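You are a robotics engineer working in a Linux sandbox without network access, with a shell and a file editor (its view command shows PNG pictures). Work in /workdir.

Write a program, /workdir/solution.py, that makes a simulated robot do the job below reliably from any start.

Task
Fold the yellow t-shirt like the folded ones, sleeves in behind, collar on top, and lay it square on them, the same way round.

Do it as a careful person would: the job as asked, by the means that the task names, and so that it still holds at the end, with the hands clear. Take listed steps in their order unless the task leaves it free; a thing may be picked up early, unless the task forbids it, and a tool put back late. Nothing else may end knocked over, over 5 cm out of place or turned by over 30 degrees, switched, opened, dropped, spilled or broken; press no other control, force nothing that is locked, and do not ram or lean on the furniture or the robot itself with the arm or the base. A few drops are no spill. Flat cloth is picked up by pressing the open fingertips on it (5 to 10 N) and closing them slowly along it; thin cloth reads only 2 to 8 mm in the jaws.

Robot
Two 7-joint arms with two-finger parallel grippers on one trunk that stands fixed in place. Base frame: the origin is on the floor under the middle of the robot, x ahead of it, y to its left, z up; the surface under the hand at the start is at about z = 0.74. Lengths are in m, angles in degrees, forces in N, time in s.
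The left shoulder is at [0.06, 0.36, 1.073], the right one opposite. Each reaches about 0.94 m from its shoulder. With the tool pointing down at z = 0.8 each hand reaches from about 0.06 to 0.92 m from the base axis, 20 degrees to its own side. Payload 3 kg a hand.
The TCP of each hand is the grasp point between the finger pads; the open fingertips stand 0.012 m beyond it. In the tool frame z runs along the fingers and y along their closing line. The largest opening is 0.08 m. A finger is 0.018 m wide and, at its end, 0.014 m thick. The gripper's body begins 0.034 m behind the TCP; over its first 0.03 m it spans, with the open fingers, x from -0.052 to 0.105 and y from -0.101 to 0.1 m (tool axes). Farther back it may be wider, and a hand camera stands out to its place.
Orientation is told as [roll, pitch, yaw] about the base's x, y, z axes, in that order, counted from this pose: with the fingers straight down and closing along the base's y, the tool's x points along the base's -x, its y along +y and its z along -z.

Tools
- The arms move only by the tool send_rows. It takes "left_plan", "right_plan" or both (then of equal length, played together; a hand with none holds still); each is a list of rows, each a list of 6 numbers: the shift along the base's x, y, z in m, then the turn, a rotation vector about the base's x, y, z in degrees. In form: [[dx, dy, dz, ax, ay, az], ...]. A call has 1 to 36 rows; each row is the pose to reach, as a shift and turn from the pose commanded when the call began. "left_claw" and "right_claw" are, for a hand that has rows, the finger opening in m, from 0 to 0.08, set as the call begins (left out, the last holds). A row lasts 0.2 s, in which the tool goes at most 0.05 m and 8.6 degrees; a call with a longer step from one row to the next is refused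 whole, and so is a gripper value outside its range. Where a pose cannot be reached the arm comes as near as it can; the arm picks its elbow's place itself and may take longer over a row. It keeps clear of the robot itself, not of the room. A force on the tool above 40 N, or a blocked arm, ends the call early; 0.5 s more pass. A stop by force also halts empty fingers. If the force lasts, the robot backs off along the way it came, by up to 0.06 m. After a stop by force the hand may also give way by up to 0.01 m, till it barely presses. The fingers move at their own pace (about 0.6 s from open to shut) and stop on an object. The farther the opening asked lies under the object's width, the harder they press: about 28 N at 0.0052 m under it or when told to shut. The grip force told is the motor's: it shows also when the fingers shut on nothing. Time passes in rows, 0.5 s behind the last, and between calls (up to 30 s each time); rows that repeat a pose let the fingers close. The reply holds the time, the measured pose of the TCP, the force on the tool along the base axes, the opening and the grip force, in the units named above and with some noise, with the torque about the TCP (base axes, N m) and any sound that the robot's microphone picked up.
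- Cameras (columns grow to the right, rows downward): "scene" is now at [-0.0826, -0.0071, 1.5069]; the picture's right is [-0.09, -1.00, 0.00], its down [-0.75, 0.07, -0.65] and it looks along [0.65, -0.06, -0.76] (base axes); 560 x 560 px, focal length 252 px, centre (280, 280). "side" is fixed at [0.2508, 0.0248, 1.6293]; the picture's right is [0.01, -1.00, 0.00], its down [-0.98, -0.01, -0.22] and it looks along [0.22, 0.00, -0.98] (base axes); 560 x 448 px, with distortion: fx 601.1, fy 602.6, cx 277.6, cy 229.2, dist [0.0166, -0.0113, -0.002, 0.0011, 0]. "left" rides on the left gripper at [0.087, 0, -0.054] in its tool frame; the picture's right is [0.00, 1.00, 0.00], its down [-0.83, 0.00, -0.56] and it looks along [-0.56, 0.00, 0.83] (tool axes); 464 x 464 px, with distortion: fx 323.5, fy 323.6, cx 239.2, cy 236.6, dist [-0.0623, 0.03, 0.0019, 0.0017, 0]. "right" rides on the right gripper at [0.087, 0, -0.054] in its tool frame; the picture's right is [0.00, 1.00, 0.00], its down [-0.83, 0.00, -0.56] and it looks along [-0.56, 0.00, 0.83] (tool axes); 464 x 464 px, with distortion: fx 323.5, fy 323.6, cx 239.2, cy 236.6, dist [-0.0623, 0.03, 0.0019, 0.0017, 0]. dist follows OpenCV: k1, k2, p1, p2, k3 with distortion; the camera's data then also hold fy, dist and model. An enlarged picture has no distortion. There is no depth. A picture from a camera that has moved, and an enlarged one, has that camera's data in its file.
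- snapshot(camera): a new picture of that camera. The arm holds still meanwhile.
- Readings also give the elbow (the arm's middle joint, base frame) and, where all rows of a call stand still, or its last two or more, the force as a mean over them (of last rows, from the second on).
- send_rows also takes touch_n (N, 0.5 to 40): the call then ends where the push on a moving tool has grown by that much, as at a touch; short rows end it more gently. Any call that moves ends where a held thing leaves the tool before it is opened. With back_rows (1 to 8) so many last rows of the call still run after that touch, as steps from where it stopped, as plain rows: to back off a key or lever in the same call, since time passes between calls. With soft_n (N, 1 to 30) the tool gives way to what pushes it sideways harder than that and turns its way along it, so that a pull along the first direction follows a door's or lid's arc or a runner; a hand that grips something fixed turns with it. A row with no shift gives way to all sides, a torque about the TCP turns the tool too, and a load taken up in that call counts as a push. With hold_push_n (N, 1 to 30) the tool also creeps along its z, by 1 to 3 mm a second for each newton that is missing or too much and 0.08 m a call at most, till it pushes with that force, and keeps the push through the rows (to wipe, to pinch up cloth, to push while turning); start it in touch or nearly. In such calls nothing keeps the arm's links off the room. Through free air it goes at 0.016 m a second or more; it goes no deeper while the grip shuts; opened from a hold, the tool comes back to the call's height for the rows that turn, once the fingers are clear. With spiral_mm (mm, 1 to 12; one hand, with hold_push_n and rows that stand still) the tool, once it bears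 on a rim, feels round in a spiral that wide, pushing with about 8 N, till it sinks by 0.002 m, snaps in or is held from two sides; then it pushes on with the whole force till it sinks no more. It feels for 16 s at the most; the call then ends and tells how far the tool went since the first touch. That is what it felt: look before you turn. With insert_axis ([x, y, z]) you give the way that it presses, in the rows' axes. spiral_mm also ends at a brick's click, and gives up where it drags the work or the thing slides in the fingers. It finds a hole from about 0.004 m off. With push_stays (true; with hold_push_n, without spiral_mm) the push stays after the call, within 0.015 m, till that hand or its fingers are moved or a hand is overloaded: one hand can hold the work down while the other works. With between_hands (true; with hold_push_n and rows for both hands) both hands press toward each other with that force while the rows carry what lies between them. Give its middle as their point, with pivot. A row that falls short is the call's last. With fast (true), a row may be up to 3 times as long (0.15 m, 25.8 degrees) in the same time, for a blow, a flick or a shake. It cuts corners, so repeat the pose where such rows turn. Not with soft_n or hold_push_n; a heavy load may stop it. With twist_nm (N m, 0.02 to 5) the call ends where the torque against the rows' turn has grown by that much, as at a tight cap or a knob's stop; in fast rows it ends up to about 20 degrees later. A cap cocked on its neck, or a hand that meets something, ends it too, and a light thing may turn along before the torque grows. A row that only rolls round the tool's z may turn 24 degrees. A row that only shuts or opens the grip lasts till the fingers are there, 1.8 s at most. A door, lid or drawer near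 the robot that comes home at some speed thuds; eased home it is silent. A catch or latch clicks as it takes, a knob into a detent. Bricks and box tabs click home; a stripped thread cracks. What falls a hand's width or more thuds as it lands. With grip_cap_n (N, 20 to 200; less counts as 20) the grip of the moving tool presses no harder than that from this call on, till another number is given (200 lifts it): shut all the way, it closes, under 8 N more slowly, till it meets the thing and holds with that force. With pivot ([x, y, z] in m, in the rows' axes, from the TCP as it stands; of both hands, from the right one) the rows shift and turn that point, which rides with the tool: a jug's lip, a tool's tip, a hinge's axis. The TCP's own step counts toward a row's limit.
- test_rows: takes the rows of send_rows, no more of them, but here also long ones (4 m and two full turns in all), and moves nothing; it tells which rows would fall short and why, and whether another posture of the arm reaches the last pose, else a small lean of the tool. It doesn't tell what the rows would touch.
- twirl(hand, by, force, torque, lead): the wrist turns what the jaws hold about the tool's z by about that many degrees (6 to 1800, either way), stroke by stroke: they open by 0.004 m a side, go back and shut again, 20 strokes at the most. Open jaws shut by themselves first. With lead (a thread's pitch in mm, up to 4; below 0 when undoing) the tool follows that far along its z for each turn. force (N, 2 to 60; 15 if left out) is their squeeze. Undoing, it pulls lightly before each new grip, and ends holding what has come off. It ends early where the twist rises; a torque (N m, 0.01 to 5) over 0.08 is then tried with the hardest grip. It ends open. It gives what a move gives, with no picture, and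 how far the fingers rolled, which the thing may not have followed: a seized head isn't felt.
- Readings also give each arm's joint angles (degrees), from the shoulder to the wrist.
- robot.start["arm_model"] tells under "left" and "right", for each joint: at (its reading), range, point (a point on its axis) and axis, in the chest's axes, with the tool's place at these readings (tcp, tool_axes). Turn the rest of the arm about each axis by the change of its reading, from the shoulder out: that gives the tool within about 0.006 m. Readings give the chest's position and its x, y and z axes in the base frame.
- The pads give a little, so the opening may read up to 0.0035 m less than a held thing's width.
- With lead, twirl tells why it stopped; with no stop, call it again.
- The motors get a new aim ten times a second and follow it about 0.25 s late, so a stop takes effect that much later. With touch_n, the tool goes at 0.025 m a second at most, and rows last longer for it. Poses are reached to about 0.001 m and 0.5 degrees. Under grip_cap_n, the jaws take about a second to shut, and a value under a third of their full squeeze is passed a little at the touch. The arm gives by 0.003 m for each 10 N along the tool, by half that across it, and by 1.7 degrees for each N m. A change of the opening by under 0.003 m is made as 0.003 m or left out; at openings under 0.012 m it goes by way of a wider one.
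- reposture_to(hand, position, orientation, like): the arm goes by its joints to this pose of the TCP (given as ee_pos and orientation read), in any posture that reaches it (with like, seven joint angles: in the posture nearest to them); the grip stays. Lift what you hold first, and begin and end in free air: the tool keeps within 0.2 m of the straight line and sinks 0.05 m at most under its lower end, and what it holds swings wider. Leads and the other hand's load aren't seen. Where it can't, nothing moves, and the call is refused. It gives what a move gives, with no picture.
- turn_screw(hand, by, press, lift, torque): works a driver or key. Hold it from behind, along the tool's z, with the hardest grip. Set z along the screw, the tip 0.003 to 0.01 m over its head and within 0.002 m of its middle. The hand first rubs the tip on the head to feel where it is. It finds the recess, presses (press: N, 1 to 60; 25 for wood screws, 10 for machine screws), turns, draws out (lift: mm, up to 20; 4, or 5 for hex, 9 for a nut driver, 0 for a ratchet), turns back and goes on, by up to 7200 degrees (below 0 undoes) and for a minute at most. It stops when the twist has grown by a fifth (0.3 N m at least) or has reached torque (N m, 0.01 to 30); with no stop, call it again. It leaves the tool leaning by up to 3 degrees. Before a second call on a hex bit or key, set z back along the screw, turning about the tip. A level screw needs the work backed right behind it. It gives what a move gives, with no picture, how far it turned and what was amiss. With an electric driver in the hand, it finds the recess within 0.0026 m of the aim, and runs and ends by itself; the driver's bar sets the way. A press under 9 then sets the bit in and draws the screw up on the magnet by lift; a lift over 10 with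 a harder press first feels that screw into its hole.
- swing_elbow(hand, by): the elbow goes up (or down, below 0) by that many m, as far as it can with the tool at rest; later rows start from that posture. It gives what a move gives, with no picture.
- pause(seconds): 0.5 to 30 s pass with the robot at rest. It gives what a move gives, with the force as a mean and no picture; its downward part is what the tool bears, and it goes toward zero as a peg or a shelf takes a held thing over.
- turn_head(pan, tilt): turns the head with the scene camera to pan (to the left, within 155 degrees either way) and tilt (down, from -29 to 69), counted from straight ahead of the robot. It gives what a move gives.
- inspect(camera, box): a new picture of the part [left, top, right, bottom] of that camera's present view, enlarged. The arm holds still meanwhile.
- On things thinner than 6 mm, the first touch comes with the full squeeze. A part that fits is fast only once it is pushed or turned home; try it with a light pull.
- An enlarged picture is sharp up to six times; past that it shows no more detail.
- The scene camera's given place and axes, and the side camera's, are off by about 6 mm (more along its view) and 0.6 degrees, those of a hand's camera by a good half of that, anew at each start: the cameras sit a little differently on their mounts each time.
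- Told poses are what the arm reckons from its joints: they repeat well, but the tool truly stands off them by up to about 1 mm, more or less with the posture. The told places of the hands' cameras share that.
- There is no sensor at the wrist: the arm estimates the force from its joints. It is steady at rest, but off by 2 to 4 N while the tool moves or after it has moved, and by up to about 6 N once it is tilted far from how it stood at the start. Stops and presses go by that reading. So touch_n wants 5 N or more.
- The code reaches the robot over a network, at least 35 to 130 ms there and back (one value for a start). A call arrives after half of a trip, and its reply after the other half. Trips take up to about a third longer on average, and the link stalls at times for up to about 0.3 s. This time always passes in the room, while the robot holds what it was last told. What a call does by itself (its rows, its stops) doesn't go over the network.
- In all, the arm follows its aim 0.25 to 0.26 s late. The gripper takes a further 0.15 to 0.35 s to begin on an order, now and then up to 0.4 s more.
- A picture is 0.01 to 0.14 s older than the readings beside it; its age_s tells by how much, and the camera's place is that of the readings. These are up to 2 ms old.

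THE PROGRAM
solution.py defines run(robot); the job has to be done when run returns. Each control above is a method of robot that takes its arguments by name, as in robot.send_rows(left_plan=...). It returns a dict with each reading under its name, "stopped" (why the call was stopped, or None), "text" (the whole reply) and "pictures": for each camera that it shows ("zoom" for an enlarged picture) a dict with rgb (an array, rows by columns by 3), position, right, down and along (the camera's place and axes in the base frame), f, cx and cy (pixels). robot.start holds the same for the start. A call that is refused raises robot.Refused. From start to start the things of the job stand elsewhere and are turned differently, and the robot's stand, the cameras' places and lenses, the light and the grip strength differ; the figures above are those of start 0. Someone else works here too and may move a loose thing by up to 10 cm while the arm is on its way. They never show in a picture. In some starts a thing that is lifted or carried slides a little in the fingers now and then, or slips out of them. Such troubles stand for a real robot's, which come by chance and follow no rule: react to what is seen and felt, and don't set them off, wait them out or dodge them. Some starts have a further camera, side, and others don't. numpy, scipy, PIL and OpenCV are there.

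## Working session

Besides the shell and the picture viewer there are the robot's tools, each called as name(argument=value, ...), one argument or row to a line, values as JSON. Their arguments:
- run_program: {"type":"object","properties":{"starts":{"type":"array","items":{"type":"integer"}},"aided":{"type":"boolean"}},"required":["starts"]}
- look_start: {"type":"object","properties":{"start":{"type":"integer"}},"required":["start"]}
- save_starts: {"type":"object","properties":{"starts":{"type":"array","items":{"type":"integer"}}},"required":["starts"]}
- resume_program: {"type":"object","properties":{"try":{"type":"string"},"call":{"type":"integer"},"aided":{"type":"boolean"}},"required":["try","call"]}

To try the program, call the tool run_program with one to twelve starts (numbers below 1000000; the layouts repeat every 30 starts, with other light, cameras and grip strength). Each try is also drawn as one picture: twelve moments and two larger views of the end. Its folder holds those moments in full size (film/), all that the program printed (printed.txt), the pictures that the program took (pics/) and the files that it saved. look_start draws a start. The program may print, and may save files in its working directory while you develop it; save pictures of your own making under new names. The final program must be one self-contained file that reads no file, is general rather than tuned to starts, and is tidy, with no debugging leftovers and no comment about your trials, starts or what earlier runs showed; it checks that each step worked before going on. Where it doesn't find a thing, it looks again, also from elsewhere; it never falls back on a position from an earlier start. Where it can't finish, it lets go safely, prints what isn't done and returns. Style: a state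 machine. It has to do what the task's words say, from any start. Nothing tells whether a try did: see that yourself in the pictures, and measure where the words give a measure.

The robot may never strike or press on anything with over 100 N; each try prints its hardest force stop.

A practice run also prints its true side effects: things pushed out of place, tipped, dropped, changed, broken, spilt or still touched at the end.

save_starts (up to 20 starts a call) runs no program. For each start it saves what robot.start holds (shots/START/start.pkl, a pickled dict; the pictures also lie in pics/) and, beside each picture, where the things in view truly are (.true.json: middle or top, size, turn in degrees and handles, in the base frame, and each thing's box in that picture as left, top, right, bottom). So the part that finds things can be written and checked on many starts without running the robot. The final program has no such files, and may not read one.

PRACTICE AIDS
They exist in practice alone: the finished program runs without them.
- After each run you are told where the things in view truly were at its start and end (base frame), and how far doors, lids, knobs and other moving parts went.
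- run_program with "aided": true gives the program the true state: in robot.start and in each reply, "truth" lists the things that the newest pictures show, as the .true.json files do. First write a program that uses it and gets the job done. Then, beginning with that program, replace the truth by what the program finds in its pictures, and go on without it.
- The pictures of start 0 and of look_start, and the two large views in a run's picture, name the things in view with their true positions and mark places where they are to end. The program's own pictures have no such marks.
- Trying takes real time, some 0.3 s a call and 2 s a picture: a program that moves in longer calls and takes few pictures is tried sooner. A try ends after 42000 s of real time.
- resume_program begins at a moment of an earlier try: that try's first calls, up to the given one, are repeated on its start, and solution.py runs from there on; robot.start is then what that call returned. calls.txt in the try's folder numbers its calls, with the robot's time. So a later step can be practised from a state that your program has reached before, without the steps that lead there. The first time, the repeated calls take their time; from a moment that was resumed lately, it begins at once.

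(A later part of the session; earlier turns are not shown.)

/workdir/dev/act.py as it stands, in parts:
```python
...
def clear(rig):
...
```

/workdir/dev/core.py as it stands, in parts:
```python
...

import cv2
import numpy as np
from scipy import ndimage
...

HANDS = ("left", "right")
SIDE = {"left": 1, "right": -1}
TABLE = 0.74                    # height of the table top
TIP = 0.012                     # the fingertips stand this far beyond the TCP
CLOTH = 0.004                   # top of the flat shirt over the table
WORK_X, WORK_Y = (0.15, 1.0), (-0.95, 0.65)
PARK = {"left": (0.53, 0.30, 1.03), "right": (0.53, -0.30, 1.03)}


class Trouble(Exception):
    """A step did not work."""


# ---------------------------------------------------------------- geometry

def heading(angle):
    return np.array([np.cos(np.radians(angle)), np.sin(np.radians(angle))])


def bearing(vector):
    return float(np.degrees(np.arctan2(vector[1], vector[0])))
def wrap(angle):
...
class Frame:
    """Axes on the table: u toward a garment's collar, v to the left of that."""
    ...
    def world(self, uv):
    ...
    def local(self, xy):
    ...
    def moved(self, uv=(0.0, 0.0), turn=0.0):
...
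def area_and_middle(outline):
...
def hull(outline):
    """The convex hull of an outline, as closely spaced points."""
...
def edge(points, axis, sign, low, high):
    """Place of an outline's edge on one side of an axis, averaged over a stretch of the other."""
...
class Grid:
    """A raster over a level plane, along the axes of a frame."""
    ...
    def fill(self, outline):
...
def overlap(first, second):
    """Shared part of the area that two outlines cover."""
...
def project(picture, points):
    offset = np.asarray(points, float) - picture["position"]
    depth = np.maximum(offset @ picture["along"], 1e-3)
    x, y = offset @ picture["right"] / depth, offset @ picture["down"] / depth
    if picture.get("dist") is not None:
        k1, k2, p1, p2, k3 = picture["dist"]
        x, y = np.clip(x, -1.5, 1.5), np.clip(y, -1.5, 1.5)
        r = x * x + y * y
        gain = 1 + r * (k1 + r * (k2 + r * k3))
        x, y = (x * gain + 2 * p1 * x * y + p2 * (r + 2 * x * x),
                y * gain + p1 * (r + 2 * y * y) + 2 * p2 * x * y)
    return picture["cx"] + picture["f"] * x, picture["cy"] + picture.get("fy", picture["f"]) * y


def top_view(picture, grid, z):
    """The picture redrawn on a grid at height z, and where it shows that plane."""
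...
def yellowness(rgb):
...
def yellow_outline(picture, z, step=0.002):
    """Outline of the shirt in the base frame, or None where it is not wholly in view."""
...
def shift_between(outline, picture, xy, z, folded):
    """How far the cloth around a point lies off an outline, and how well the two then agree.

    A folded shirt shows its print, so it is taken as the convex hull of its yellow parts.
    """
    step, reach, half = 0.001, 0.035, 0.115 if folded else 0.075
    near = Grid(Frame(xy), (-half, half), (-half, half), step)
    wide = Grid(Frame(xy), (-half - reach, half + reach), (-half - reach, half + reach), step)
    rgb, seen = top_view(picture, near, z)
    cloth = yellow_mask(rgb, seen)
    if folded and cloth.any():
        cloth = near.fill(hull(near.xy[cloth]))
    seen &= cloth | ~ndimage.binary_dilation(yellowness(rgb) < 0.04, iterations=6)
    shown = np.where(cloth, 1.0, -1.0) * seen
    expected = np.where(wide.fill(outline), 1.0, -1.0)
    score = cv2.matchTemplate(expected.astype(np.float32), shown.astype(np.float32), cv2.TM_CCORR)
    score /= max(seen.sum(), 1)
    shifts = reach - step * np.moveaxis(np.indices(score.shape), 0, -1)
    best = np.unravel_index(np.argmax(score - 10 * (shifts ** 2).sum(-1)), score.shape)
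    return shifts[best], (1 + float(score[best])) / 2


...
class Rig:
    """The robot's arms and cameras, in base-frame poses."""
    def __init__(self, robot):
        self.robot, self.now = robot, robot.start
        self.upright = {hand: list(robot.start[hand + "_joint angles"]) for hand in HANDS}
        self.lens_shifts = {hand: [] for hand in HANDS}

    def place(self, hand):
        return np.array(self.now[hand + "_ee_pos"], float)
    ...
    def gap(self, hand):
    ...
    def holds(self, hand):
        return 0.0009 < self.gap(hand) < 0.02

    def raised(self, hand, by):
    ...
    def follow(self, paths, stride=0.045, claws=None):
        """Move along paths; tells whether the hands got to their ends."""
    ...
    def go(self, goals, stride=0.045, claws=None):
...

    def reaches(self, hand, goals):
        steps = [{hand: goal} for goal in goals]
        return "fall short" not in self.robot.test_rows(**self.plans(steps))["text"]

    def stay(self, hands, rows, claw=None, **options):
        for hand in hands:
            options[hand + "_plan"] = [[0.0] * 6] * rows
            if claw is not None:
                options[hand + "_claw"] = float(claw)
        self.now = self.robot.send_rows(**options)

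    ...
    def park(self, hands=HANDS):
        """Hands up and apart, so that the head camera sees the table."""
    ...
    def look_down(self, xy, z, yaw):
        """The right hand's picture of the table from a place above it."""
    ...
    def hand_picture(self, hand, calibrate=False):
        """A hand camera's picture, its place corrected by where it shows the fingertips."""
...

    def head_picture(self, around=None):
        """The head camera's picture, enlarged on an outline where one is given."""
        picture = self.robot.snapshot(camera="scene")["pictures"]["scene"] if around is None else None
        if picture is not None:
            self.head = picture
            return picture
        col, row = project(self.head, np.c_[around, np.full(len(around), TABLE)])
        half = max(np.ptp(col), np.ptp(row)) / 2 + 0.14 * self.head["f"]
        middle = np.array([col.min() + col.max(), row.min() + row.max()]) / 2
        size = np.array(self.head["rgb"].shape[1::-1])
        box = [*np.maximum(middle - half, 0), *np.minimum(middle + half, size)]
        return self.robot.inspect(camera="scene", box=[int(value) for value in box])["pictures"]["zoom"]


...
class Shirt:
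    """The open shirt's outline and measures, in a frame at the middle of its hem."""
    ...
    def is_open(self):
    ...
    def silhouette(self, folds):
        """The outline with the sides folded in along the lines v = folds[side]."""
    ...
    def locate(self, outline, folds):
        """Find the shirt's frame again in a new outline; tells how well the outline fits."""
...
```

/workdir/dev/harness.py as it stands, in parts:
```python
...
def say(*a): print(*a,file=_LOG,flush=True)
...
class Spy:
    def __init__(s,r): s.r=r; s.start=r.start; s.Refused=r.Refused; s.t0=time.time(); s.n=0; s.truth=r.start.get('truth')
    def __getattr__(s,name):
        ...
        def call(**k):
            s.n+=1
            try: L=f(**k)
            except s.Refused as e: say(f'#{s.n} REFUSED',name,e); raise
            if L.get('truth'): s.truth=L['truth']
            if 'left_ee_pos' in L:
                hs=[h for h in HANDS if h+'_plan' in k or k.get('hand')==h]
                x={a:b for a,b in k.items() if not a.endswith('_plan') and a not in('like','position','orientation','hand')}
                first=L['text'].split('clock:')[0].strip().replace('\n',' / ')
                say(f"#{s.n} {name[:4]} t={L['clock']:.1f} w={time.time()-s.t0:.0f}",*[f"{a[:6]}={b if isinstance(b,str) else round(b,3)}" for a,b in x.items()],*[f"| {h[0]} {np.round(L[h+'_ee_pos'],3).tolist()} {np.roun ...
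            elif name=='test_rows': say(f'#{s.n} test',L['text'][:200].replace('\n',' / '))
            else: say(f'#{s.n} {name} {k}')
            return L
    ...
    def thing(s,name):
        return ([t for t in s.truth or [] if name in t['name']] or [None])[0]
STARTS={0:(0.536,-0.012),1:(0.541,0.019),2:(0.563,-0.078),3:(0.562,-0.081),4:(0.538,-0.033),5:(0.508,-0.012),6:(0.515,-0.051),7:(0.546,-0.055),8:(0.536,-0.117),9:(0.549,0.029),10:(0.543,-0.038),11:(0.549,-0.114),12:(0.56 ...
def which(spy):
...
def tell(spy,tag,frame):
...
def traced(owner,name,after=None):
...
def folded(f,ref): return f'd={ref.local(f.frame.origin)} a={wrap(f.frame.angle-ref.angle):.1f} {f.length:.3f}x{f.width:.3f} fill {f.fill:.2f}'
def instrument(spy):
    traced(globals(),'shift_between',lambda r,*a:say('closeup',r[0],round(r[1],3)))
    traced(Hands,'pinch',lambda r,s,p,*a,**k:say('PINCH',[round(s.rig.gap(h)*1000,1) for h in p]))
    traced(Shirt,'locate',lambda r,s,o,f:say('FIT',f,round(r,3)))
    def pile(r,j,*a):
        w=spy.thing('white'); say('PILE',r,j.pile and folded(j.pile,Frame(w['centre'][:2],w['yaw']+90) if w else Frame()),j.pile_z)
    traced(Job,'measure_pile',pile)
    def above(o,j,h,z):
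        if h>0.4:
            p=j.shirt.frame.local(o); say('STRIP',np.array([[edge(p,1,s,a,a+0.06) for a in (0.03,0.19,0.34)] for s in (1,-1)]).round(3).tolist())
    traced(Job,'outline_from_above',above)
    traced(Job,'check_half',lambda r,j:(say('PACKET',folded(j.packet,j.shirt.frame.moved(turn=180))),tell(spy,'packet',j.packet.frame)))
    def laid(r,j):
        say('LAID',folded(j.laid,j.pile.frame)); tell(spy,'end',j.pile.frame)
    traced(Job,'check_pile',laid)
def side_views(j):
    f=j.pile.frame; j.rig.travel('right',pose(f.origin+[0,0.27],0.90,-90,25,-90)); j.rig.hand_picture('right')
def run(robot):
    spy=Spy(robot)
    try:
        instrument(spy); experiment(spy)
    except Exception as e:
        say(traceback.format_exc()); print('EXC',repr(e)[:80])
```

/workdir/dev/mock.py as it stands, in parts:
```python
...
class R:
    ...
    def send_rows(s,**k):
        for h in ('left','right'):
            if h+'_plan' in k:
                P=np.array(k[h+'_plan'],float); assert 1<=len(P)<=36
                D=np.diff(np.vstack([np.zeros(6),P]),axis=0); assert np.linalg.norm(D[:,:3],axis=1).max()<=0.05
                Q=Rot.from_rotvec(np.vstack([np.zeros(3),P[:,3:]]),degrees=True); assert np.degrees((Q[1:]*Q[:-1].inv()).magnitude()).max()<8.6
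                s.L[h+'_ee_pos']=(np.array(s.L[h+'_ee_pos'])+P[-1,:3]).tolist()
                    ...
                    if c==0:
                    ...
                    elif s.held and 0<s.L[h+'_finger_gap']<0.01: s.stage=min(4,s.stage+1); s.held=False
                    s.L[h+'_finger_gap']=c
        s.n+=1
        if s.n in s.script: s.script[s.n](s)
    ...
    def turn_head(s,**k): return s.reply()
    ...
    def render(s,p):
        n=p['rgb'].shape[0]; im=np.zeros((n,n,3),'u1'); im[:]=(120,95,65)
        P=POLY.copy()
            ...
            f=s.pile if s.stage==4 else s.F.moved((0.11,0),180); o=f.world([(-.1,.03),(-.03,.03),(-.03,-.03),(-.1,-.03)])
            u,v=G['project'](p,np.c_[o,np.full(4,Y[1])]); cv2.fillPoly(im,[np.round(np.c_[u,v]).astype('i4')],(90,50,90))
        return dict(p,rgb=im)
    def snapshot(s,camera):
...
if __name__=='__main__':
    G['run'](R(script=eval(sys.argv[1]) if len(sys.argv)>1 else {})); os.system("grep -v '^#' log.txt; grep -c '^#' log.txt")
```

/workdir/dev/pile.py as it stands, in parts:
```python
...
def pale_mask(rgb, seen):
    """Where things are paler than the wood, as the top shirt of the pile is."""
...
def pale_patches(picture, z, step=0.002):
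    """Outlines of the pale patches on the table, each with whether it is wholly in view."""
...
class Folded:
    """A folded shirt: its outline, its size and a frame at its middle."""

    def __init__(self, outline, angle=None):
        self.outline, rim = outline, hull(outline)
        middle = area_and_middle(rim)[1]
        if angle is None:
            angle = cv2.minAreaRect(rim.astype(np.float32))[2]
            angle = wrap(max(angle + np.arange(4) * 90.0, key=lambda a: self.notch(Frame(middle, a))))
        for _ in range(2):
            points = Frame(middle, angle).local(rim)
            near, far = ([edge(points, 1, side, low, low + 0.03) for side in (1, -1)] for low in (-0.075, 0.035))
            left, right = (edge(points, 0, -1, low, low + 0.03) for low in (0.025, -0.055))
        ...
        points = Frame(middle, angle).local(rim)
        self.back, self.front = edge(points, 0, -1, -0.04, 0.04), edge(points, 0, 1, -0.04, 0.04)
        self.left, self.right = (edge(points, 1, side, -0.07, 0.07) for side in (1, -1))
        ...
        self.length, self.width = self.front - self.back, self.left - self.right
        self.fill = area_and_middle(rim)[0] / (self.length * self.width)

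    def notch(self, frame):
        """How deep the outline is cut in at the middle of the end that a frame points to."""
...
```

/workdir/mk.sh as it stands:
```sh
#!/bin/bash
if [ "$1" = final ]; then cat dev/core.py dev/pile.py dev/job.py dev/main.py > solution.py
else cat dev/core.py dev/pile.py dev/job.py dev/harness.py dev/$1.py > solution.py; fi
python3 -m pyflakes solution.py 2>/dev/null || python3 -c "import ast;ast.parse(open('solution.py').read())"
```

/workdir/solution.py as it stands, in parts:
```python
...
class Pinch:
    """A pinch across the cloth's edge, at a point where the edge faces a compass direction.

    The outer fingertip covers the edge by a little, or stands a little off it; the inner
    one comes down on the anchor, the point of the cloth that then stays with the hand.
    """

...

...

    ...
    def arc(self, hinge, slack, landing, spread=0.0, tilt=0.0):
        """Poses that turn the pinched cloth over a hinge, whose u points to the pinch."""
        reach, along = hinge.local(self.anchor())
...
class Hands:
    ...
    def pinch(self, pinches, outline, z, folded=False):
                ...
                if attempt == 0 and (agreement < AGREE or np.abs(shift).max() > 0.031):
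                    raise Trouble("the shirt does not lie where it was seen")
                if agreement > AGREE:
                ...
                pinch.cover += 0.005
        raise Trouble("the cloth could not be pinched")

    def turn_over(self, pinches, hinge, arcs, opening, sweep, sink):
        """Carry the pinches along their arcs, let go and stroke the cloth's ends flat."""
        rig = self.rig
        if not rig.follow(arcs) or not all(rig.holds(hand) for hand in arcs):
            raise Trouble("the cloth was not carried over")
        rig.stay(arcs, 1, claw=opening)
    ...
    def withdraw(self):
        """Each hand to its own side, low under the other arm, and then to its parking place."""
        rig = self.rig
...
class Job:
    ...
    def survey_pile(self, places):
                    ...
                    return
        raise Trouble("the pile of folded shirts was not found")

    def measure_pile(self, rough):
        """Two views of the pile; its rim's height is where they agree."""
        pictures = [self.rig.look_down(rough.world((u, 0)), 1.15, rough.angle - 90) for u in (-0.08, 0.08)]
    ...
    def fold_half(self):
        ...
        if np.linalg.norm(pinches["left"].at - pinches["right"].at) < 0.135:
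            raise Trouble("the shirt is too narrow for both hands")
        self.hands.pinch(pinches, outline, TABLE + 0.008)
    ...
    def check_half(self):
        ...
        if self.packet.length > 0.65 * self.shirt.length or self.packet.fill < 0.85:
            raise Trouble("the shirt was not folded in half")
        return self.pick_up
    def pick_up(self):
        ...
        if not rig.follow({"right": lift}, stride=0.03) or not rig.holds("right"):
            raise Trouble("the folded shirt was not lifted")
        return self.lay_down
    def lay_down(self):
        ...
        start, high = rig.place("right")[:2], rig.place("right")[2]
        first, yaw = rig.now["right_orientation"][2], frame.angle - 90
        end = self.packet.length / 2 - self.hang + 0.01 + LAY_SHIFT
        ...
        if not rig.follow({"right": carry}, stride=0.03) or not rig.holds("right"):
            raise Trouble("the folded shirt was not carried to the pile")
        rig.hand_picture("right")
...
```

```bash
cd /workdir && mkdir -p dev/old && cp dev/core.py dev/pile.py dev/job.py dev/harness.py dev/old/ && python3 - <<'EOF'
s=open('dev/core.py').read()
s=s.replace('''import cv2
import numpy''','''from collections import Counter

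import cv2
import numpy''')
a=s.index('HANDS = ('); b=s.index('class Trouble')
s=s[:a]+'''HANDS = ("left", "right")
SIDE = {"left": 1, "right": -1}
PARK = {"left": (0.53, 0.30, 1.03), "right": (0.53, -0.30, 1.03)}
WORK_X, WORK_Y = (0.15, 1.0), (-0.95, 0.65)
TABLE = 0.74                    # height of the table top
TIP = 0.012                     # the fingertips stand this far beyond the TCP
CLOTH = 0.004                   # top of the flat shirt over the table

PRESS = 7.0                     # push of the open fingertips on cloth to be pinched, N
PAT = 18.0                      # push that flattens the folded shirt, N
SIDE_BITE = 0.031               # finger openings for a side, a shoulder and the folded shirt
SHOULDER_BITE = 0.034
CARRY_BITE = 0.05
OVERHANG = 0.02                 # the collar is laid this far beyond the hem
TOLERANCE = 0.025               # allowed difference from the pile's size and edges
STICKING_OUT = 0.015            # allowed for anything beyond the folded shirt's rectangle
MOST_VISITS = 6                 # of any one state


'''+s[b:]
s=s.replace("step, reach, half = 0.001, 0.035,","step, reach, half = 0.001, 0.045,")
s=s.replace('''        return 0.0009 < self.gap(hand) < 0.02
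''','''        return 0.0009 < self.gap(hand) < 0.02 and self.now[hand + "_grip_force"] > 3
''')
a=s.index('    def reaches('); b=s.index('    def stay(')
s=s[:a]+s[b:]
s=s.replace('''        self.lens_shifts = {hand: [] for hand in HANDS}
''','''        self.lens_shifts = {hand: [] for hand in HANDS}
        self.head = None
''')
a=s.index('    def head_picture('); b=s.index('        col, row = project(self.head')
s=s[:a]+'''    def head_picture(self, pan=None):
        """The head camera's picture, after a turn of the head where a pan is given."""
        if pan is not None:
            self.now = self.robot.turn_head(pan=pan, tilt=52)
        self.head = self.robot.snapshot(camera="scene")["pictures"]["scene"]
        return self.head

    def head_zoom(self, around):
        """The head camera's picture, enlarged on an outline and its surroundings."""
'''+s[b:]
open('dev/core.py','w').write(s)

s=open('dev/pile.py').read()
s=s.replace('''    """A folded shirt: its outline, its size and a frame at its middle."""

    def __init__(self, outline, angle=None):
        self.outline, rim = outline, hull(outline)
        middle = area_and_middle(rim)[1]
        if angle is None:
            angle = cv2.minAreaRect(rim.astype(np.float32))[2]
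            angle = wrap(max(angle + np.arange(4) * 90.0, key=lambda a: self.notch(Frame(middle, a))))
''','''    """A folded shirt: its outline, its size and a frame at its middle.

    Its collar is at the end that lies nearest to a given direction, else at the one with the neck's notch.
    """

    def __init__(self, outline, about=None):
        self.outline, rim = outline, hull(outline)
        middle = area_and_middle(rim)[1]
        ends = wrap(cv2.minAreaRect(rim.astype(np.float32))[2] + np.arange(4) * 90.0)
        angle = max(ends, key=lambda end: self.notch(Frame(middle, end)) if about is None else -abs(wrap(end - about)))
''')
a=s.index('        self.back, self.front ='); b=s.index('        self.fill =')
s=s[:a]+'''        back, front = (edge(points, 0, end, -0.04, 0.04) for end in (-1, 1))
        right, left = (edge(points, 1, side, -0.07, 0.07) for side in (-1, 1))
        self.frame = Frame(middle, angle).moved(((back + front) / 2, (left + right) / 2))
        self.length, self.width = front - back, left - right
'''+s[b:]
s+='''
    def size(self):
        return np.array([self.length, self.width])

    def sticks_out(self):
        """How far the outline goes beyond the shirt's rectangle."""
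        return (np.abs(self.frame.local(self.outline)) - self.size() / 2).max()

    def off(self, pile):
        """The widest step between this shirt's edges and a pile's."""
        signs = np.array([(1, 1), (1, -1), (-1, 1), (-1, -1)])
        corners = pile.frame.local(self.frame.world(signs * self.size() / 2))
        return np.abs(corners - signs * pile.size() / 2).max()

    def shows_front(self, picture, z):
        """Whether the yellow shirt's chest print lies on top, on the half away from the collar."""
        grid = Grid(self.frame, (-0.16, 0.16), (-0.16, 0.16), 0.002)
        rgb, seen = top_view(picture, grid, z)
        inside = ndimage.binary_erosion(grid.fill(hull(self.outline)), iterations=8) & seen
        printed = inside & (yellowness(rgb) < 0.5 * np.median(yellowness(rgb)[inside]))
        return printed.sum() > 0.01 * inside.sum() and self.frame.local(grid.xy[printed])[:, 0].mean() < 0

    def leaves_bare(self, picture, z):
        """Whether a broad strip of the pale shirt below shows beside this one."""
        grid = Grid(self.frame, (-0.16, 0.16), (-0.14, 0.14), 0.002)
        bare = pale_mask(*top_view(picture, grid, z)) & ~grid.fill(hull(self.outline))
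        return ndimage.binary_opening(bare, np.ones((12, 12))).any()


def pale_shirts(picture, z, about=None):
    """The pale patches that are wholly in view and shaped like a folded shirt."""
    shirts = []
    for outline, whole in pale_patches(picture, z):
        if whole and min(cv2.minAreaRect(outline.astype(np.float32))[1]) > 0.15:
            shirts.append(Folded(outline, about))
    return [shirt for shirt in shirts if shirt.fill > 0.86]
'''
open('dev/pile.py','w').write(s)
EOF
cat > dev/job.py <<'EOF'


# ---------------------------------------------------------------- handling cloth

class Pinch:
    """A pinch across the cloth's edge, at a point where the edge faces a compass direction.

    The outer fingertip covers the edge by a little, or stands a little off it; the inner
    one comes down on the anchor, the point of the cloth that then stays with the hand.
    """

    def __init__(self, at, outward, yaw, opening, cover):
        self.at, self.outward, self.yaw = np.array(at, float), outward, yaw
        self.opening, self.cover = opening, cover

    def anchor(self):
        return self.at - heading(self.outward) * (self.cover + self.opening)

    def pose(self, z, aside=0.0):
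        middle = self.at - heading(self.outward) * (self.cover + self.opening / 2)
        return pose(middle - aside * heading(self.yaw), z, self.yaw)

    def arc(self, hinge, slack, landing, spread=0.0, tilt=0.0):
        """Poses that turn the pinched cloth over a hinge, whose u points to the pinch."""
        reach, along = hinge.local(self.anchor())
        reach = max(reach, 0.01)
        lead = hinge.local(self.pose(0)[0][:2]) - [slack + reach, along]
        twist = wrap(self.outward - hinge.angle)
        poses = []
        for part in np.arange(1, 15) / 14:
            cos, sin = np.cos(np.pi * part), np.sin(np.pi * part)
            xy = hinge.world([slack + reach * cos, along] + lead * max(0.0, 1 - 2 * part))
            place, turn = pose(xy, TABLE + TIP + 0.002 + 0.7 * reach * sin + landing * part,
                               self.yaw - twist * (1 - cos), spread * min(1.0, 2 * part), self.yaw)
            poses.append((place, pose(xy, 0, 0, tilt * part ** 2, hinge.angle)[1] * turn))
        return poses


class Hands:
    """Pinching, turning over, laying and flattening cloth."""

    def __init__(self, rig):
        self.rig = rig

    def aim(self, pinches, outline, z, folded=False):
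        """Hover over the pinches and correct each by its hand's camera; tells the mean correction."""
        hover, aside = (0.085, 0.02) if folded else (0.065, 0.0)
        self.rig.go({hand: pinch.pose(z + TIP + hover, aside) for hand, pinch in pinches.items()},
                    claws={hand: pinch.opening for hand, pinch in pinches.items()})
        shifts = []
        for hand, pinch in pinches.items():
            picture = self.rig.hand_picture(hand, calibrate=True)
            shift, agreement = shift_between(outline, picture, pinch.at, z, folded)
            shifts.append(shift)
            if agreement < 0.92 or np.abs(shift).max() > 0.04 or np.linalg.norm(shift - shifts[0]) > 0.03:
                raise Trouble("the shirt does not lie where it was seen")
            pinch.at += shift
        return np.mean(shifts, 0)

    def press(self, hands, force):
        """Lower the fingertips until they bear on something with this force."""
        for _ in range(3):
            heights = {hand: self.rig.place(hand)[2] for hand in hands}
            self.rig.stay(hands, 7, hold_push_n=force)
            if all(heights[hand] - self.rig.place(hand)[2] < 0.022 for hand in hands):
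                return

    def pinch(self, pinches, z, least=0.0009):
        """Press the open fingertips on the cloth and shut them; a hand that misses tries farther in."""
        rig, waiting = self.rig, dict(pinches)
        for _ in range(3):
            rig.follow({hand: [pinch.pose(z + TIP + 0.03), pinch.pose(z + TIP + 0.003)]
                        for hand, pinch in waiting.items()})
            self.press(waiting, PRESS)
            rig.stay(waiting, 2, claw=0, hold_push_n=PRESS)
            waiting = {hand: pinch for hand, pinch in waiting.items() if not least < rig.gap(hand) < 0.02}
            if not waiting:
                return
            rig.stay(waiting, 1, claw=max(pinch.opening for pinch in waiting.values()))
            rig.go({hand: rig.raised(hand, 0.03) for hand in waiting})
            for pinch in waiting.values():
                pinch.cover += 0.005
        raise Trouble("the cloth could not be pinched")

    def turn_over(self, pinches, hinge, arcs, opening=0.02, sweep=0.05, sink=0.0):
        """Carry the pinches along their arcs, let go and stroke the cloth's ends flat.

        Where the cloth slips out of one hand, the other still takes its part over.
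        """
        rig = self.rig
        arrived = rig.follow(arcs)
        holding = [hand for hand in arcs if rig.holds(hand)]
        if not arrived and 0 < len(holding) < len(arcs):
            passed = np.argmin([np.linalg.norm(place - rig.place(holding[0])) for place, _ in arcs[holding[0]]])
            arrived = rig.follow({hand: arc[passed:] for hand, arc in arcs.items()})
        if not arrived:
            raise Trouble("the cloth was not carried over")
        rig.stay(arcs, 1, claw=opening)
        strokes = {}
        for hand, pinch in pinches.items():
            way = heading(2 * hinge.angle + 180 - pinch.outward)
            place, turn = arcs[hand][-1]
            strokes[hand] = [(place + [*way * far, up - sink], turn) for far, up in
                             ((sweep / 4, 0), (sweep, 0), (sweep + 0.012, 0.025), (sweep + 0.012, 0.06))]
        rig.follow(strokes, stride=0.02)
        self.withdraw()

    def carry(self, frame, length):
        """Take the hanging shirt to just beyond the collar end of its place; tells whether it got there."""
        rig = self.rig
        start, over = rig.place("right"), frame.world((length / 2 + DRAG, 0))
        first, last = rig.now["right_orientation"][2], wrap(frame.angle - 90)
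        path = [pose(start[:2] + (over - start[:2]) * part, start[2], first + (last - first) * part)
                for part in (0.25, 0.5, 0.75, 1, 1)]
        return rig.follow({"right": path}, stride=0.03) and rig.holds("right")

    def lay(self, frame, length, z):
        """Draw the hanging shirt back over its place, so that it lies down from the collar on, and let go."""
        rig, yaw = self.rig, frame.angle - 90
        start, end = rig.place("right"), frame.world((CARRY_BITE + LAY_SHIFT - length / 2, 0))
        top, low = z + TIP + length - CARRY_BITE + 0.025, z + TIP + 0.03
        path = [pose(start[:2] + (end - start[:2]) * part, top + (low - top) * min(1.0, 1.1 * part), yaw)
                for part in (0, 0.9, 1)]
        if not rig.follow({"right": path}, stride=0.02):
            raise Trouble("the folded shirt was not laid down")
        rig.stay(["right"], 2, claw=0.022)
        rig.follow({"right": [rig.raised("right", 0.04), rig.raised("right", 0.1)]}, stride=0.03)

    def pat(self, packet, z):
        """Flatten a folded shirt with the open fingertips, row by row from its fold to its collar."""
        rig, yaw = self.rig, packet.frame.angle
        above, onto = z + TIP + 0.07, z + TIP + 0.035
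        path = []
        for row, u in enumerate(PAT_ROWS):
            for side in (1, -1) if row % 2 else (-1, 1):
                xy = packet.frame.world((u * packet.length, side * (packet.width / 2 - 0.023 - PAT_OPENING / 2)))
                rig.follow({"right": path + [pose(xy, above, yaw), pose(xy, onto, yaw)]}, claws={"right": PAT_OPENING})
                self.press(["right"], PAT)
                path = [pose(xy, above, yaw)]
        rig.follow({"right": path})

    def let_go(self, z):
        """Put down what the hands hold, on a surface at about this height, and take them clear."""
        rig = self.rig
        holding = [hand for hand in HANDS if rig.holds(hand)]
        if holding:
            rig.follow({hand: [rig.raised(hand, min(0.0, z + TIP + 0.04 - rig.place(hand)[2]))] for hand in holding},
                       stride=0.02)
        rig.stay(HANDS, 1, claw=0.03)
        rig.follow({hand: [rig.raised(hand, max(0.0, z + TIP + 0.09 - rig.place(hand)[2]))] for hand in HANDS})
        self.withdraw()

    def withdraw(self):
        """Each hand to its own side, low under the other arm, and then to its parking place."""
        rig, paths = self.rig, {}
        for hand in HANDS:
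            place = rig.place(hand)
            if SIDE[hand] * place[1] < 0.18:
                aside = pose((place[0], SIDE[hand] * 0.2), max(place[2], 0.85 if place[0] < 0.45 else 0.9))
                paths[hand] = [(place + 0.7 * (aside[0] - place), rig.turn(hand)), aside]
        if paths:
            rig.follow(paths)
        rig.park()


DRAG, LAY_SHIFT, PAT_ROWS, PAT_OPENING = 0.045, -0.005, (-0.43, -0.19, 0.05, 0.3), 0.08


# ---------------------------------------------------------------- the job

class Job:
    """The state machine: each state does one step and returns the next state, or None at the end.

    After any trouble the hands let go, and the job goes on from its checkpoint: the state that
    looks afresh at how far the work has come.
    """

    def __init__(self, robot):
        self.rig = Rig(robot)
        self.hands = Hands(self.rig)
        self.checkpoint, self.visits, self.undone = self.find_pile, Counter(), "the shirt is not folded"
        self.pile = self.pile_z = self.head_offset = None
        self.shirt = self.outline = self.hinge = self.packet = self.collar = None
        self.folds = {}

    def run(self):
        state, reason = self.checkpoint, "a step had no effect"
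        while state is not None:
            self.visits[state.__name__] += 1
            if self.visits[state.__name__] > MOST_VISITS:
                self.undone += f" ({reason})"
                break
            try:
                state = state()
            except (Trouble, self.rig.robot.Refused, ValueError, ArithmeticError, cv2.error) as trouble:
                reason, state = str(trouble), self.recover
        self.hands.let_go(self.surface(self.rig.place("right")[:2]))
        print(f"Not done: {self.undone}." if self.undone else "The shirt lies folded on the pile.")

    def recover(self):
        self.hands.let_go(self.surface(self.rig.place("right")[:2]))
        return self.checkpoint

    # -- looking

    def on_pile(self, xy):
        return self.pile is not None and np.linalg.norm(xy - self.pile.frame.origin) < 0.2

    def surface(self, xy):
        return self.pile_z if self.on_pile(xy) else TABLE

    def survey_pile(self):
        """Search the table for the pile with the right hand's camera, and measure it."""
        places = [(0.5, -0.47), (0.5, -0.7), (0.5, -0.25)]
        for place in places if self.pile is None else [self.pile.frame.origin] + places:
            for _ in range(3):
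                picture = self.rig.look_down(place, 1.27, -90)
                if any(self.measure_pile(rough.frame) for rough in pale_shirts(picture, TABLE + 0.03)):
                    return
                cut = [outline for outline, whole in pale_patches(picture, TABLE + 0.03) if not whole]
                if not cut:
                    break
                place = area_and_middle(cut[0])[1]
        raise Trouble("the pile of folded shirts was not found")

    def measure_pile(self, rough):
        """Two views of the pile; its rim's height is where they agree."""
        pictures = [self.rig.look_down(rough.world((u, 0)), 1.15, rough.angle - 90) for u in (-0.08, 0.08)]
        z = TABLE + 0.03
        for _ in range(2):
            seen = [pale_shirts(picture, z) for picture in pictures]
            if not all(seen):
                return False
            views = [min(piles, key=lambda pile: np.linalg.norm(pile.frame.origin - rough.origin)) for piles in seen]
            slopes = [(picture["position"][:2] - view.frame.origin) / (picture["position"][2] - z)
                      for picture, view in zip(pictures, views)]
            apart, closing = views[0].frame.origin - views[1].frame.origin, slopes[1] - slopes[0]
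            z += float(apart @ closing / (closing @ closing))
        turn = wrap(views[1].frame.angle - views[0].frame.angle)
        if abs(turn) > 4 or np.linalg.norm(apart) > 0.008 or not TABLE + 0.01 < z < TABLE + 0.15:
            return False
        self.pile, self.pile_z = views[0], z
        self.pile.frame = Frame((views[0].frame.origin + views[1].frame.origin) / 2, views[0].frame.angle + turn / 2)
        return True

    def pile_by_head(self):
        """The pile's frame as the head camera shows it, or None."""
        picture = self.rig.head_zoom(self.pile.frame.world([(0.11, 0.11), (0.11, -0.11), (-0.11, 0.11), (-0.11, -0.11)]))
        for seen in pale_shirts(picture, self.pile_z, self.pile.frame.angle):
            if np.abs(seen.size() - self.pile.size()).max() < 0.03:
                return seen.frame
        return None

    def outlines(self):
        """The yellow shirt's outline, from one viewpoint after another."""
        rig, z = self.rig, TABLE + CLOTH
        rig.park()
        for pan in (None, 0, -30, 30):
            outline = yellow_outline(rig.head_picture(pan), z)
            if outline is not None:
                closer = yellow_outline(rig.head_zoom(outline), z)
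                yield outline if closer is None else closer
        for y in (0.0, -0.3):
            outline = yellow_outline(rig.look_down((0.53, y), 1.4, 0), z)
            rig.park()
            if outline is not None:
                yield outline
        raise Trouble("the yellow shirt was not seen lying as it should")

    def from_above(self, xy, height, yaw, z):
        """The right hand's picture of the yellow shirt from above, and its outline at height z."""
        picture = self.rig.look_down(xy, TABLE + height, yaw)
        outline = yellow_outline(picture, z)
        if outline is None:
            raise Trouble("the shirt does not lie where it was seen")
        return picture, outline

    def see_packet(self, xy):
        """Measure the folded shirt from above; gives the picture."""
        height, z = (0.41, self.pile_z + 0.022) if self.on_pile(xy) else (0.38, TABLE + 0.012)
        picture, outline = self.from_above(xy, height, wrap(self.collar % 180 - 180) if False else
                                           (self.collar + 90) % 180 - 180, z)
        self.packet = Folded(hull(outline), self.collar)
        self.collar = self.packet.frame.angle
        if self.packet.fill < 0.8 or not self.packet.shows_front(picture, z):
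            raise Trouble("the shirt does not lie folded with its front on top")
        return picture

    # -- folding

    def find_pile(self):
        self.survey_pile()
        return self.find_shirt

    def find_shirt(self):
        self.checkpoint = self.find_shirt
        for self.outline in self.outlines():
            self.shirt = Shirt(self.outline)
            if self.shirt.is_open():
                return self.fold_side

    def side_hinge(self, side, shift=0.0):
        """The line along which a side is folded in, so that the shirt gets as wide as the pile."""
        frame = self.shirt.frame
        return Frame(frame.world((0, side * (self.pile.width / 2 + 0.001))) + shift,
                     frame.angle + side * (90 + bearing([self.shirt.length, 0.01])))

    def fold_side(self):
        """Both hands turn one side over the back, by the hem's corner and by the cuff."""
        shirt, frame = self.shirt, self.shirt.frame
        side = -1 if 1 in self.folds else 1
        far, near = HANDS[::side]
        seam = shirt.seam[side]
        facing = frame.angle + bearing(side * np.array([-seam[1], seam[0]]))
        pinches = {near: Pinch(frame.world((0.022, shirt.body[side])), frame.angle + side * 90, frame.angle,
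                               SIDE_BITE, -0.002),
                   far: Pinch(frame.world(shirt.cuff[side] + 0.026 * seam), facing, facing - side * 90,
                              SIDE_BITE, -0.002)}
        hinge = self.side_hinge(side, self.hands.aim(pinches, self.outline, TABLE + CLOTH))
        self.hands.pinch(pinches, TABLE + CLOTH)
        landing = {near: 0.012, far: 0.017 if self.folds else 0.012}
        self.folds[side], self.checkpoint = side * self.pile.width / 2, self.check_side
        self.hands.turn_over(pinches, hinge, {hand: pinch.arc(hinge, 0.015, landing[hand])
                                              for hand, pinch in pinches.items()})
        return self.check_side

    def check_side(self):
        side = list(self.folds)[-1]
        earlier = {other: line for other, line in self.folds.items() if other != side}
        self.outline = next(self.outlines())
        fit = self.shirt.locate(self.outline, earlier)
        if fit > 0.92 and fit > self.shirt.locate(self.outline, self.folds):
            self.folds = earlier
            return self.check_side if earlier else self.find_shirt
        fit = self.shirt.locate(self.outline, self.folds)
        self.hinge = self.side_hinge(side)
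        if self.hinge.local(self.outline)[:, 0].max() > 0.03 and self.visits["tuck"] < 4:
            return self.tuck
        if fit < 0.75:
            raise Trouble("a side was not folded in")
        return self.fold_half if len(self.folds) == 2 else self.fold_side

    def tuck(self):
        """One hand turns over what still lies beyond the last fold's line."""
        hinge = self.hinge
        at = self.outline[np.argmax(hinge.local(self.outline)[:, 0])]
        hand = "left" if at[1] > 0 else "right"
        yaw = min(wrap(hinge.angle + np.array([90, -90])), key=lambda yaw: abs(yaw + 45 * SIDE[hand]))
        pinches = {hand: Pinch(at, hinge.angle, yaw, SIDE_BITE, 0.002)}
        hinge = Frame(hinge.origin + self.hands.aim(pinches, self.outline, TABLE + CLOTH), hinge.angle)
        self.hands.pinch(pinches, TABLE + 2 * CLOTH)
        self.hands.turn_over(pinches, hinge, {hand: pinches[hand].arc(hinge, 0.015, 0.022)})
        return self.checkpoint

    def fold_half(self):
        """Both hands turn the collar end over the hem, by the shoulders."""
        frame, length, z = self.shirt.frame, self.shirt.length, TABLE + 2 * CLOTH
        outline = self.from_above(area_and_middle(self.outline)[1], 0.44, frame.angle - 90, z)[1]
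        self.rig.park()
        points = frame.local(outline)
        hem, top = (np.mean([edge(points, 1, side, u, u + 0.06) for side in (1, -1)]) for u in (0.03, length - 0.12))
        frame = frame.moved((0, hem), bearing([length - 0.15, top - hem]))
        frame = frame.moved((edge(frame.local(outline), 0, -1, -0.07, 0.07), 0))
        points = frame.local(outline)
        length = points[:, 0].max()
        pinches = {}
        for hand, side in SIDE.items():
            v = edge(points, 1, side, length - 0.08, length - 0.04) - side * 0.009
            pinches[hand] = Pinch(frame.world((edge(points, 0, 1, v - 0.007, v + 0.007), v)), frame.angle,
                                  frame.angle - side * 90, SHOULDER_BITE, -0.003)
        if np.linalg.norm(pinches["left"].at - pinches["right"].at) < 0.135:
            raise Trouble("the shirt is too narrow for both hands")
        shift = self.hands.aim(pinches, outline, z)
        hinge = self.hinge = Frame(frame.world(((length - 0.012 - OVERHANG) / 2, 0)) + shift, frame.angle)
        self.hands.pinch(pinches, z)
        self.checkpoint, self.collar = self.check_half, wrap(frame.angle + 180)
        self.hands.turn_over(pinches, hinge, {hand: pinch.arc(hinge, 0.014, 0.028, spread=12, tilt=15)
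                                              for hand, pinch in pinches.items()}, 0.024, 0.055, 0.008)
        return self.check_half

    def check_half(self):
        self.outline = hull(next(self.outlines()))
        if overlap(self.shirt.frame.world(self.shirt.silhouette(self.folds)), self.outline) > 0.85:
            self.checkpoint = self.check_side
            return self.check_side
        if np.ptp(self.hinge.local(self.outline)[:, 0]) > 0.63 * self.shirt.length:
            if self.hinge.local(self.outline)[:, 0].max() > 0.05 and self.visits["tuck"] < MOST_VISITS:
                return self.tuck
            raise Trouble("the shirt was not folded in half")
        return self.find_packet

    # -- laying on the pile

    def find_packet(self):
        self.checkpoint, self.undone = self.find_packet, "the folded shirt is not on the pile"
        self.see_packet(area_and_middle(hull(next(self.outlines())))[1])
        return self.flatten if self.on_pile(self.packet.frame.origin) else self.confirm_pile

    def confirm_pile(self):
        """Measure the pile anew, and note how the head camera shows it."""
        self.survey_pile()
        self.rig.park()
        seen = self.pile_by_head()
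        self.head_offset = seen and (seen.local(self.pile.frame.origin), wrap(self.pile.frame.angle - seen.angle))
        return self.pick_up

    def pick_up(self):
        """The right hand takes all layers at the middle of the fold and lifts till the shirt hangs."""
        rig, packet = self.rig, self.packet
        z = self.surface(packet.frame.origin) + (0.026 if self.on_pile(packet.frame.origin) else 0.014)
        pinch = Pinch(packet.frame.world((-packet.length / 2, 0)), packet.frame.angle + 180,
                      wrap(packet.frame.angle - 90), CARRY_BITE, -0.004)
        rig.park()
        self.hands.aim({"right": pinch}, packet.outline, z, folded=True)
        self.hands.pinch({"right": pinch}, z, least=0.003)
        hang = packet.length - CARRY_BITE + 0.014
        start, way = rig.place("right")[:2], heading(packet.frame.angle) * hang
        lift = [pose(start + 0.4 * way, z + 0.7 * hang, pinch.yaw),
                pose(start + 0.6 * way, self.pile_z + TIP + hang + 0.06, pinch.yaw)]
        if not rig.follow({"right": lift}, stride=0.03) or not rig.holds("right"):
            raise Trouble("the folded shirt was not lifted")
        return self.carry

    def carry(self):
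        """Over to the pile, and after it if it has been moved meanwhile."""
        rig, packet = self.rig, self.packet
        if not self.hands.carry(self.pile.frame, packet.length):
            self.collar = wrap(rig.now["right_orientation"][2] + 90)
            if rig.holds("right") and self.hands.carry(packet.frame, packet.length):
                self.hands.lay(packet.frame, packet.length, self.surface(packet.frame.origin))
                self.collar = packet.frame.angle
            raise Trouble("the folded shirt was not carried to the pile")
        self.collar = self.pile.frame.angle
        seen = self.head_offset and self.pile_by_head()
        if seen:
            now = seen.moved(*self.head_offset)
            if np.linalg.norm(now.origin - self.pile.frame.origin) > 0.01 or abs(wrap(now.angle - self.collar)) > 5:
                self.pile.frame = now
                return self.carry
        return self.lay_down

    def lay_down(self):
        self.hands.lay(self.pile.frame, self.packet.length, self.pile_z)
        self.see_packet(self.pile.frame.origin)
        return self.flatten

    def flatten(self):
        self.hands.pat(self.packet, self.pile_z)
        return self.check_pile

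    def check_pile(self):
        picture = self.see_packet(self.packet.frame.origin)
        packet, pile = self.packet, self.pile
        if np.abs(packet.size() - pile.size()).max() > TOLERANCE or packet.sticks_out() > STICKING_OUT:
            self.undone = "the shirt is not folded as neatly as those on the pile"
        elif packet.off(pile) > TOLERANCE or packet.leaves_bare(picture, self.pile_z):
            self.undone = "the folded shirt does not lie square on the pile"
        else:
            self.undone = None
        return self.pick_up if self.undone and self.visits["check_pile"] < 3 else None
EOF
python3 - <<'EOF'
s=open('/workdir/dev/job.py').read()
s=s.replace('''self.from_above(xy, height, wrap(self.collar % 180 - 180) if False else
                                           (self.collar + 90) % 180 - 180, z)''','''self.from_above(xy, height, (self.collar + 90) % 180 - 180, z)''')
open('/workdir/dev/job.py','w').write(s)
EOF
cat > dev/main.py <<'EOF'


def run(robot):
    Job(robot).run()
EOF
python3 -c "
for c in (0,-18,33,169,-158,180): print(c,(c+90)%180-180)"
```

```text
0 -90
-18 -108
33 -57
169 -101
-158 -68
180 -90
```

```bash
cd /workdir && python3 - <<'EOF'
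s=open('dev/job.py').read()
s=s.replace('''        self.outline = hull(next(self.outlines()))
        if overlap(self.shirt.frame.world(self.shirt.silhouette(self.folds)), self.outline) > 0.85:
''','''        self.outline = next(self.outlines())
        if self.shirt.locate(self.outline, self.folds) > 0.88:
''')
open('dev/job.py','w').write(s)
s=open('dev/core.py').read()
s=s.replace("MOST_VISITS = 6 ","MOST_VISITS = 8 ")
open('dev/core.py','w').write(s)
s=open('dev/pile.py').read()
a=s.index('    shirts = []')
s=s[:a]+'''    shirts = []
    for outline, whole in pale_patches(picture, z):
        sides = cv2.minAreaRect(outline.astype(np.float32))[1]
        if whole and min(sides) > 0.15 and area_and_middle(outline)[0] > 0.8 * np.prod(sides):
            shirts.append(Folded(outline, about))
    return shirts
'''
open('dev/pile.py','w').write(s)

s=open('dev/harness.py').read()
a=s.index('def instrument'); b=s.index('def side_views')
s=s[:a]+'''def instrument(spy):
    traced(globals(),'shift_between',lambda r,*a:say('closeup',r[0],round(r[1],3)))
    traced(Hands,'pinch',lambda r,s,p,*a,**k:say('PINCH',[round(s.rig.gap(h)*1000,1) for h in p]))
    traced(Shirt,'locate',lambda r,s,o,f:say('FIT',list(f),round(r,3)))
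    def pile(r,j,*a):
        w=spy.thing('white'); p=j.pile
        say('PILE',r,p and folded(p,Frame(w['centre'][:2],w['yaw']+90) if w else Frame()),j.pile_z,p and np.array([p.notch(p.frame.moved(turn=t)) for t in (0,90,180,270)]))
    traced(Job,'measure_pile',pile)
    traced(Job,'pile_by_head',lambda r,j:say('HEAD',r and (j.pile.frame.local(r.origin),round(wrap(r.angle-j.pile.frame.angle),1))))
    traced(Job,'check_side',lambda r,j:say('BEYOND',j.hinge and round(j.hinge.local(j.outline)[:,0].max(),3)))
    traced(Job,'check_half',lambda r,j:say('HALF',round(j.hinge.local(j.outline)[:,0].max(),3),round(np.ptp(j.hinge.local(j.outline)[:,0])/j.shirt.length,2)))
    def packet(r,j,xy):
        p=j.packet; on=j.on_pile(p.frame.origin); t=spy.thing('yellow')
        say('LAID' if on else 'PACKET',folded(p,j.pile.frame if on else p.frame),f'out {p.sticks_out():.3f}',f'off {p.off(j.pile):.3f} bare {int(p.leaves_bare(r,j.pile_z))}' if on else '',t and f"top {t['top_z']}"); tell(spy,'on' if on else 'packet',j.pile.frame if on else p.frame)
    traced(Job,'see_packet',packet)
    def guard(name):
        f=getattr(Job,name)
        def g(j):
            say('STATE',name)
            try: return f(j)
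            except Trouble as e: say('TROUBLE',name,e); raise
            except Exception: say(traceback.format_exc()); raise
        g.__name__=name; setattr(Job,name,g)
    for n in 'recover find_pile find_shirt fold_side check_side tuck fold_half check_half find_packet confirm_pile pick_up carry lay_down flatten check_pile'.split(): guard(n)
'''+s[b:]
s=s.replace("return ([t for t in s.truth or [] if name in t['name']] or [None])[0]","return s.known.get(name)")
s=s.replace("s.truth=r.start.get('truth')","s.known={}; s.note(r.start)\n    def note(s,L):\n        for t in L.get('truth') or []:\n            for n in ('yellow','white','red'):\n                if n in t['name']: s.known[n]=t")
s=s.replace("if L.get('truth'): s.truth=L['truth']","s.note(L)")
open('dev/harness.py','w').write(s)

s=open('dev/mock.py').read()
s=s.replace("s.L[h+'_finger_gap']=c\n","s.L[h+'_finger_gap']=c; s.L[h+'_grip_force']=28 if k[h+'_claw']==0 else 0\n")
s=s.replace("""        n=p['rgb'].shape[0]""","""        n=p['rgb'].shape[0]""").replace("(90,50,90))","(90,50,90))")
s=s.replace("grep -v '^#' log.txt;","grep -v '^#\\\\|^TRUTH\\\\|^closeup' log.txt | cut -c1-150 | sed 's/^STATE /> /' | tr '\\\\n' ' ';")
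open('dev/mock.py','w').write(s)
EOF
cat > dev/e9.py <<'EOF'
def experiment(spy):
    k=which(spy); i=[3,5,8,13,14,16,17,21,24,26,27,29].index(k) if k else 0
    A=dict(PAT_OPENING=0.036); R=dict(PAT_ROWS=(0.3,0.05,-0.19,-0.43))
    V=[dict(),A,R,dict(A,**R),dict(CARRY_BITE=0.042),dict(CARRY_BITE=0.042,**A),dict(PAT=12),dict(PRE=1),dict(PRE=1,CARRY_BITE=0.042),dict(),dict(DRAG=0.03),dict(PRE=1,**A)][i]
    globals().update(V); say(k,V)
    if V.get('PRE'):
        f=Job.find_packet
        def find_packet(j):
            r=f(j)
            if j.visits['find_packet']==1:
                rows=PAT_ROWS; globals()['PAT_ROWS']=(-0.43,-0.19); j.hands.pat(j.packet,TABLE-0.012); globals()['PAT_ROWS']=rows; j.see_packet(j.packet.frame.origin)
            return r
        Job.find_packet=find_packet
    j=Job(spy); j.run(); side_views(j)
EOF
cat > dev/sum.sh <<'EOF'
#!/bin/bash
# sum.sh RUN : one line a start
for d in $(ls -d runs/$1_start* | sort -t t -k3 -n); do f=$d/log.txt
echo "${d##*start}: $(grep -h '^[0-9]* {' $f | cut -d' ' -f2- | tr -d "' " | sed 's/CARRY_//g;s/LAY_//g;s/PAT_//g') P$(grep -h ^PINCH $f | cut -c7- | tr -d ' \n') $(grep -h ^PACKET $f | sed 's/.*a=[^ ]* //;s/fill //;s/out [^ ]* *//' | tr '\n' ' ') $(grep -h ^LAID $f | cut -c6- | sed 's/fill //;s/^/=> /;s/bare 0//' | tr '\n' ' ') $(grep -c '!!' $f | sed 's/^0$//') $(grep -h -E '^(TROUBLE|Trace)' $f | tr '\n' ';')" | sed 's/0\.\([0-9][0-9][0-9]\)/\1/g;s/  */ /g'; done
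EOF
./mk.sh e9 && time python3 dev/mock.py; sed -i 's/if k else 0/if k else 7/' dev/e9.py; ./mk.sh e9; python3 dev/mock.py "{'miss':(1,)}" | tail -c 900
```

```text
0 {} > find_pile PILE True d=[ 0.46 -0.41] a=-18.0 0.226x0.184 fill 0.99 0.7720263639213639 [0.011 0.001 0.    0.   ] > find_shirt > fold_side PINCH [3.0, 3.0] > check_side FIT [] 0.743 FIT [1] 0.988 BEYOND 0.0 > fold_side PINCH [3.0, 3.0] > check_side FIT [1] 0.651 FIT [1, -1] 0.986 BEYOND 0.002 > fold_half PINCH [3.0, 3.0] > check_half FIT [1, -1] 0.41 HALF 0.019 0.5 > find_packet PACKET d=[0. 0.] a=0.0 0.225x0.183 fill 0.99 out 0.001  top 0 > confirm_pile PILE True d=[ 0.46 -0.41] a=-18.0 0.226x0.184 fill 0.99 0.7720267194989932 [0.011 0.    0.    0.   ] HEAD (array([0., 0.]), 0.0) > pick_up PINCH [8.0] > carry HEAD (array([0., 0.]), 0.0) > lay_down LAID d=[-0.  0.] a=-0.1 0.225x0.183 fill 0.99 out 0.001 off 0.001 bare 0 top 0 > flatten > check_pile LAID d=[-0.  0.] a=0.1 0.225x0.183 fill 0.99 out 0.001 off 0.001 bare 0 top 0 104
The shirt lies folded on the pile.
 a=-18.0 0.226x0.184 fill 0.99 0.7720263639213639 [0.011 0.001 0.    0.   ] > find_shirt > fold_side PINCH [3.0, 3.0] > check_side FIT [] 0.743 FIT [1] 0.988 BEYOND 0.0 > fold_side PINCH [3.0, 3.0] > check_side FIT [1] 0.651 FIT [1, -1] 0.986 BEYOND 0.002 > fold_half PINCH [3.0, 3.0] > check_half FIT [1, -1] 0.41 HALF 0.019 0.5 > find_packet PACKET d=[0. 0.] a=0.0 0.225x0.183 fill 0.99 out 0.001  top 0 PACKET d=[0. 0.] a=0.0 0.225x0.183 fill 0.99 out 0.001  top 0 > confirm_pile PILE True d=[ 0.46 -0.41] a=-18.0 0.226x0.184 fill 0.99 0.7720267194989932 [0.011 0.    0.    0.   ] HEAD (array([0., 0.]), 0.0) > pick_up PINCH [8.0] > carry HEAD (array([0., 0.]), 0.0) > lay_down LAID d=[-0.  0.] a=-0.1 0.225x0.183 fill 0.99 out 0.001 off 0.001 bare 0 top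 0 > flatten > check_pile LAID d=[-0.  0.] a=0.1 0.225x0.183 fill 0.99 out 0.001 off 0.001 bare 0 top 0 120
The shirt lies folded on the pile.
real	0m2.516s
user	0m2.439s
sys	0m0.237s
```

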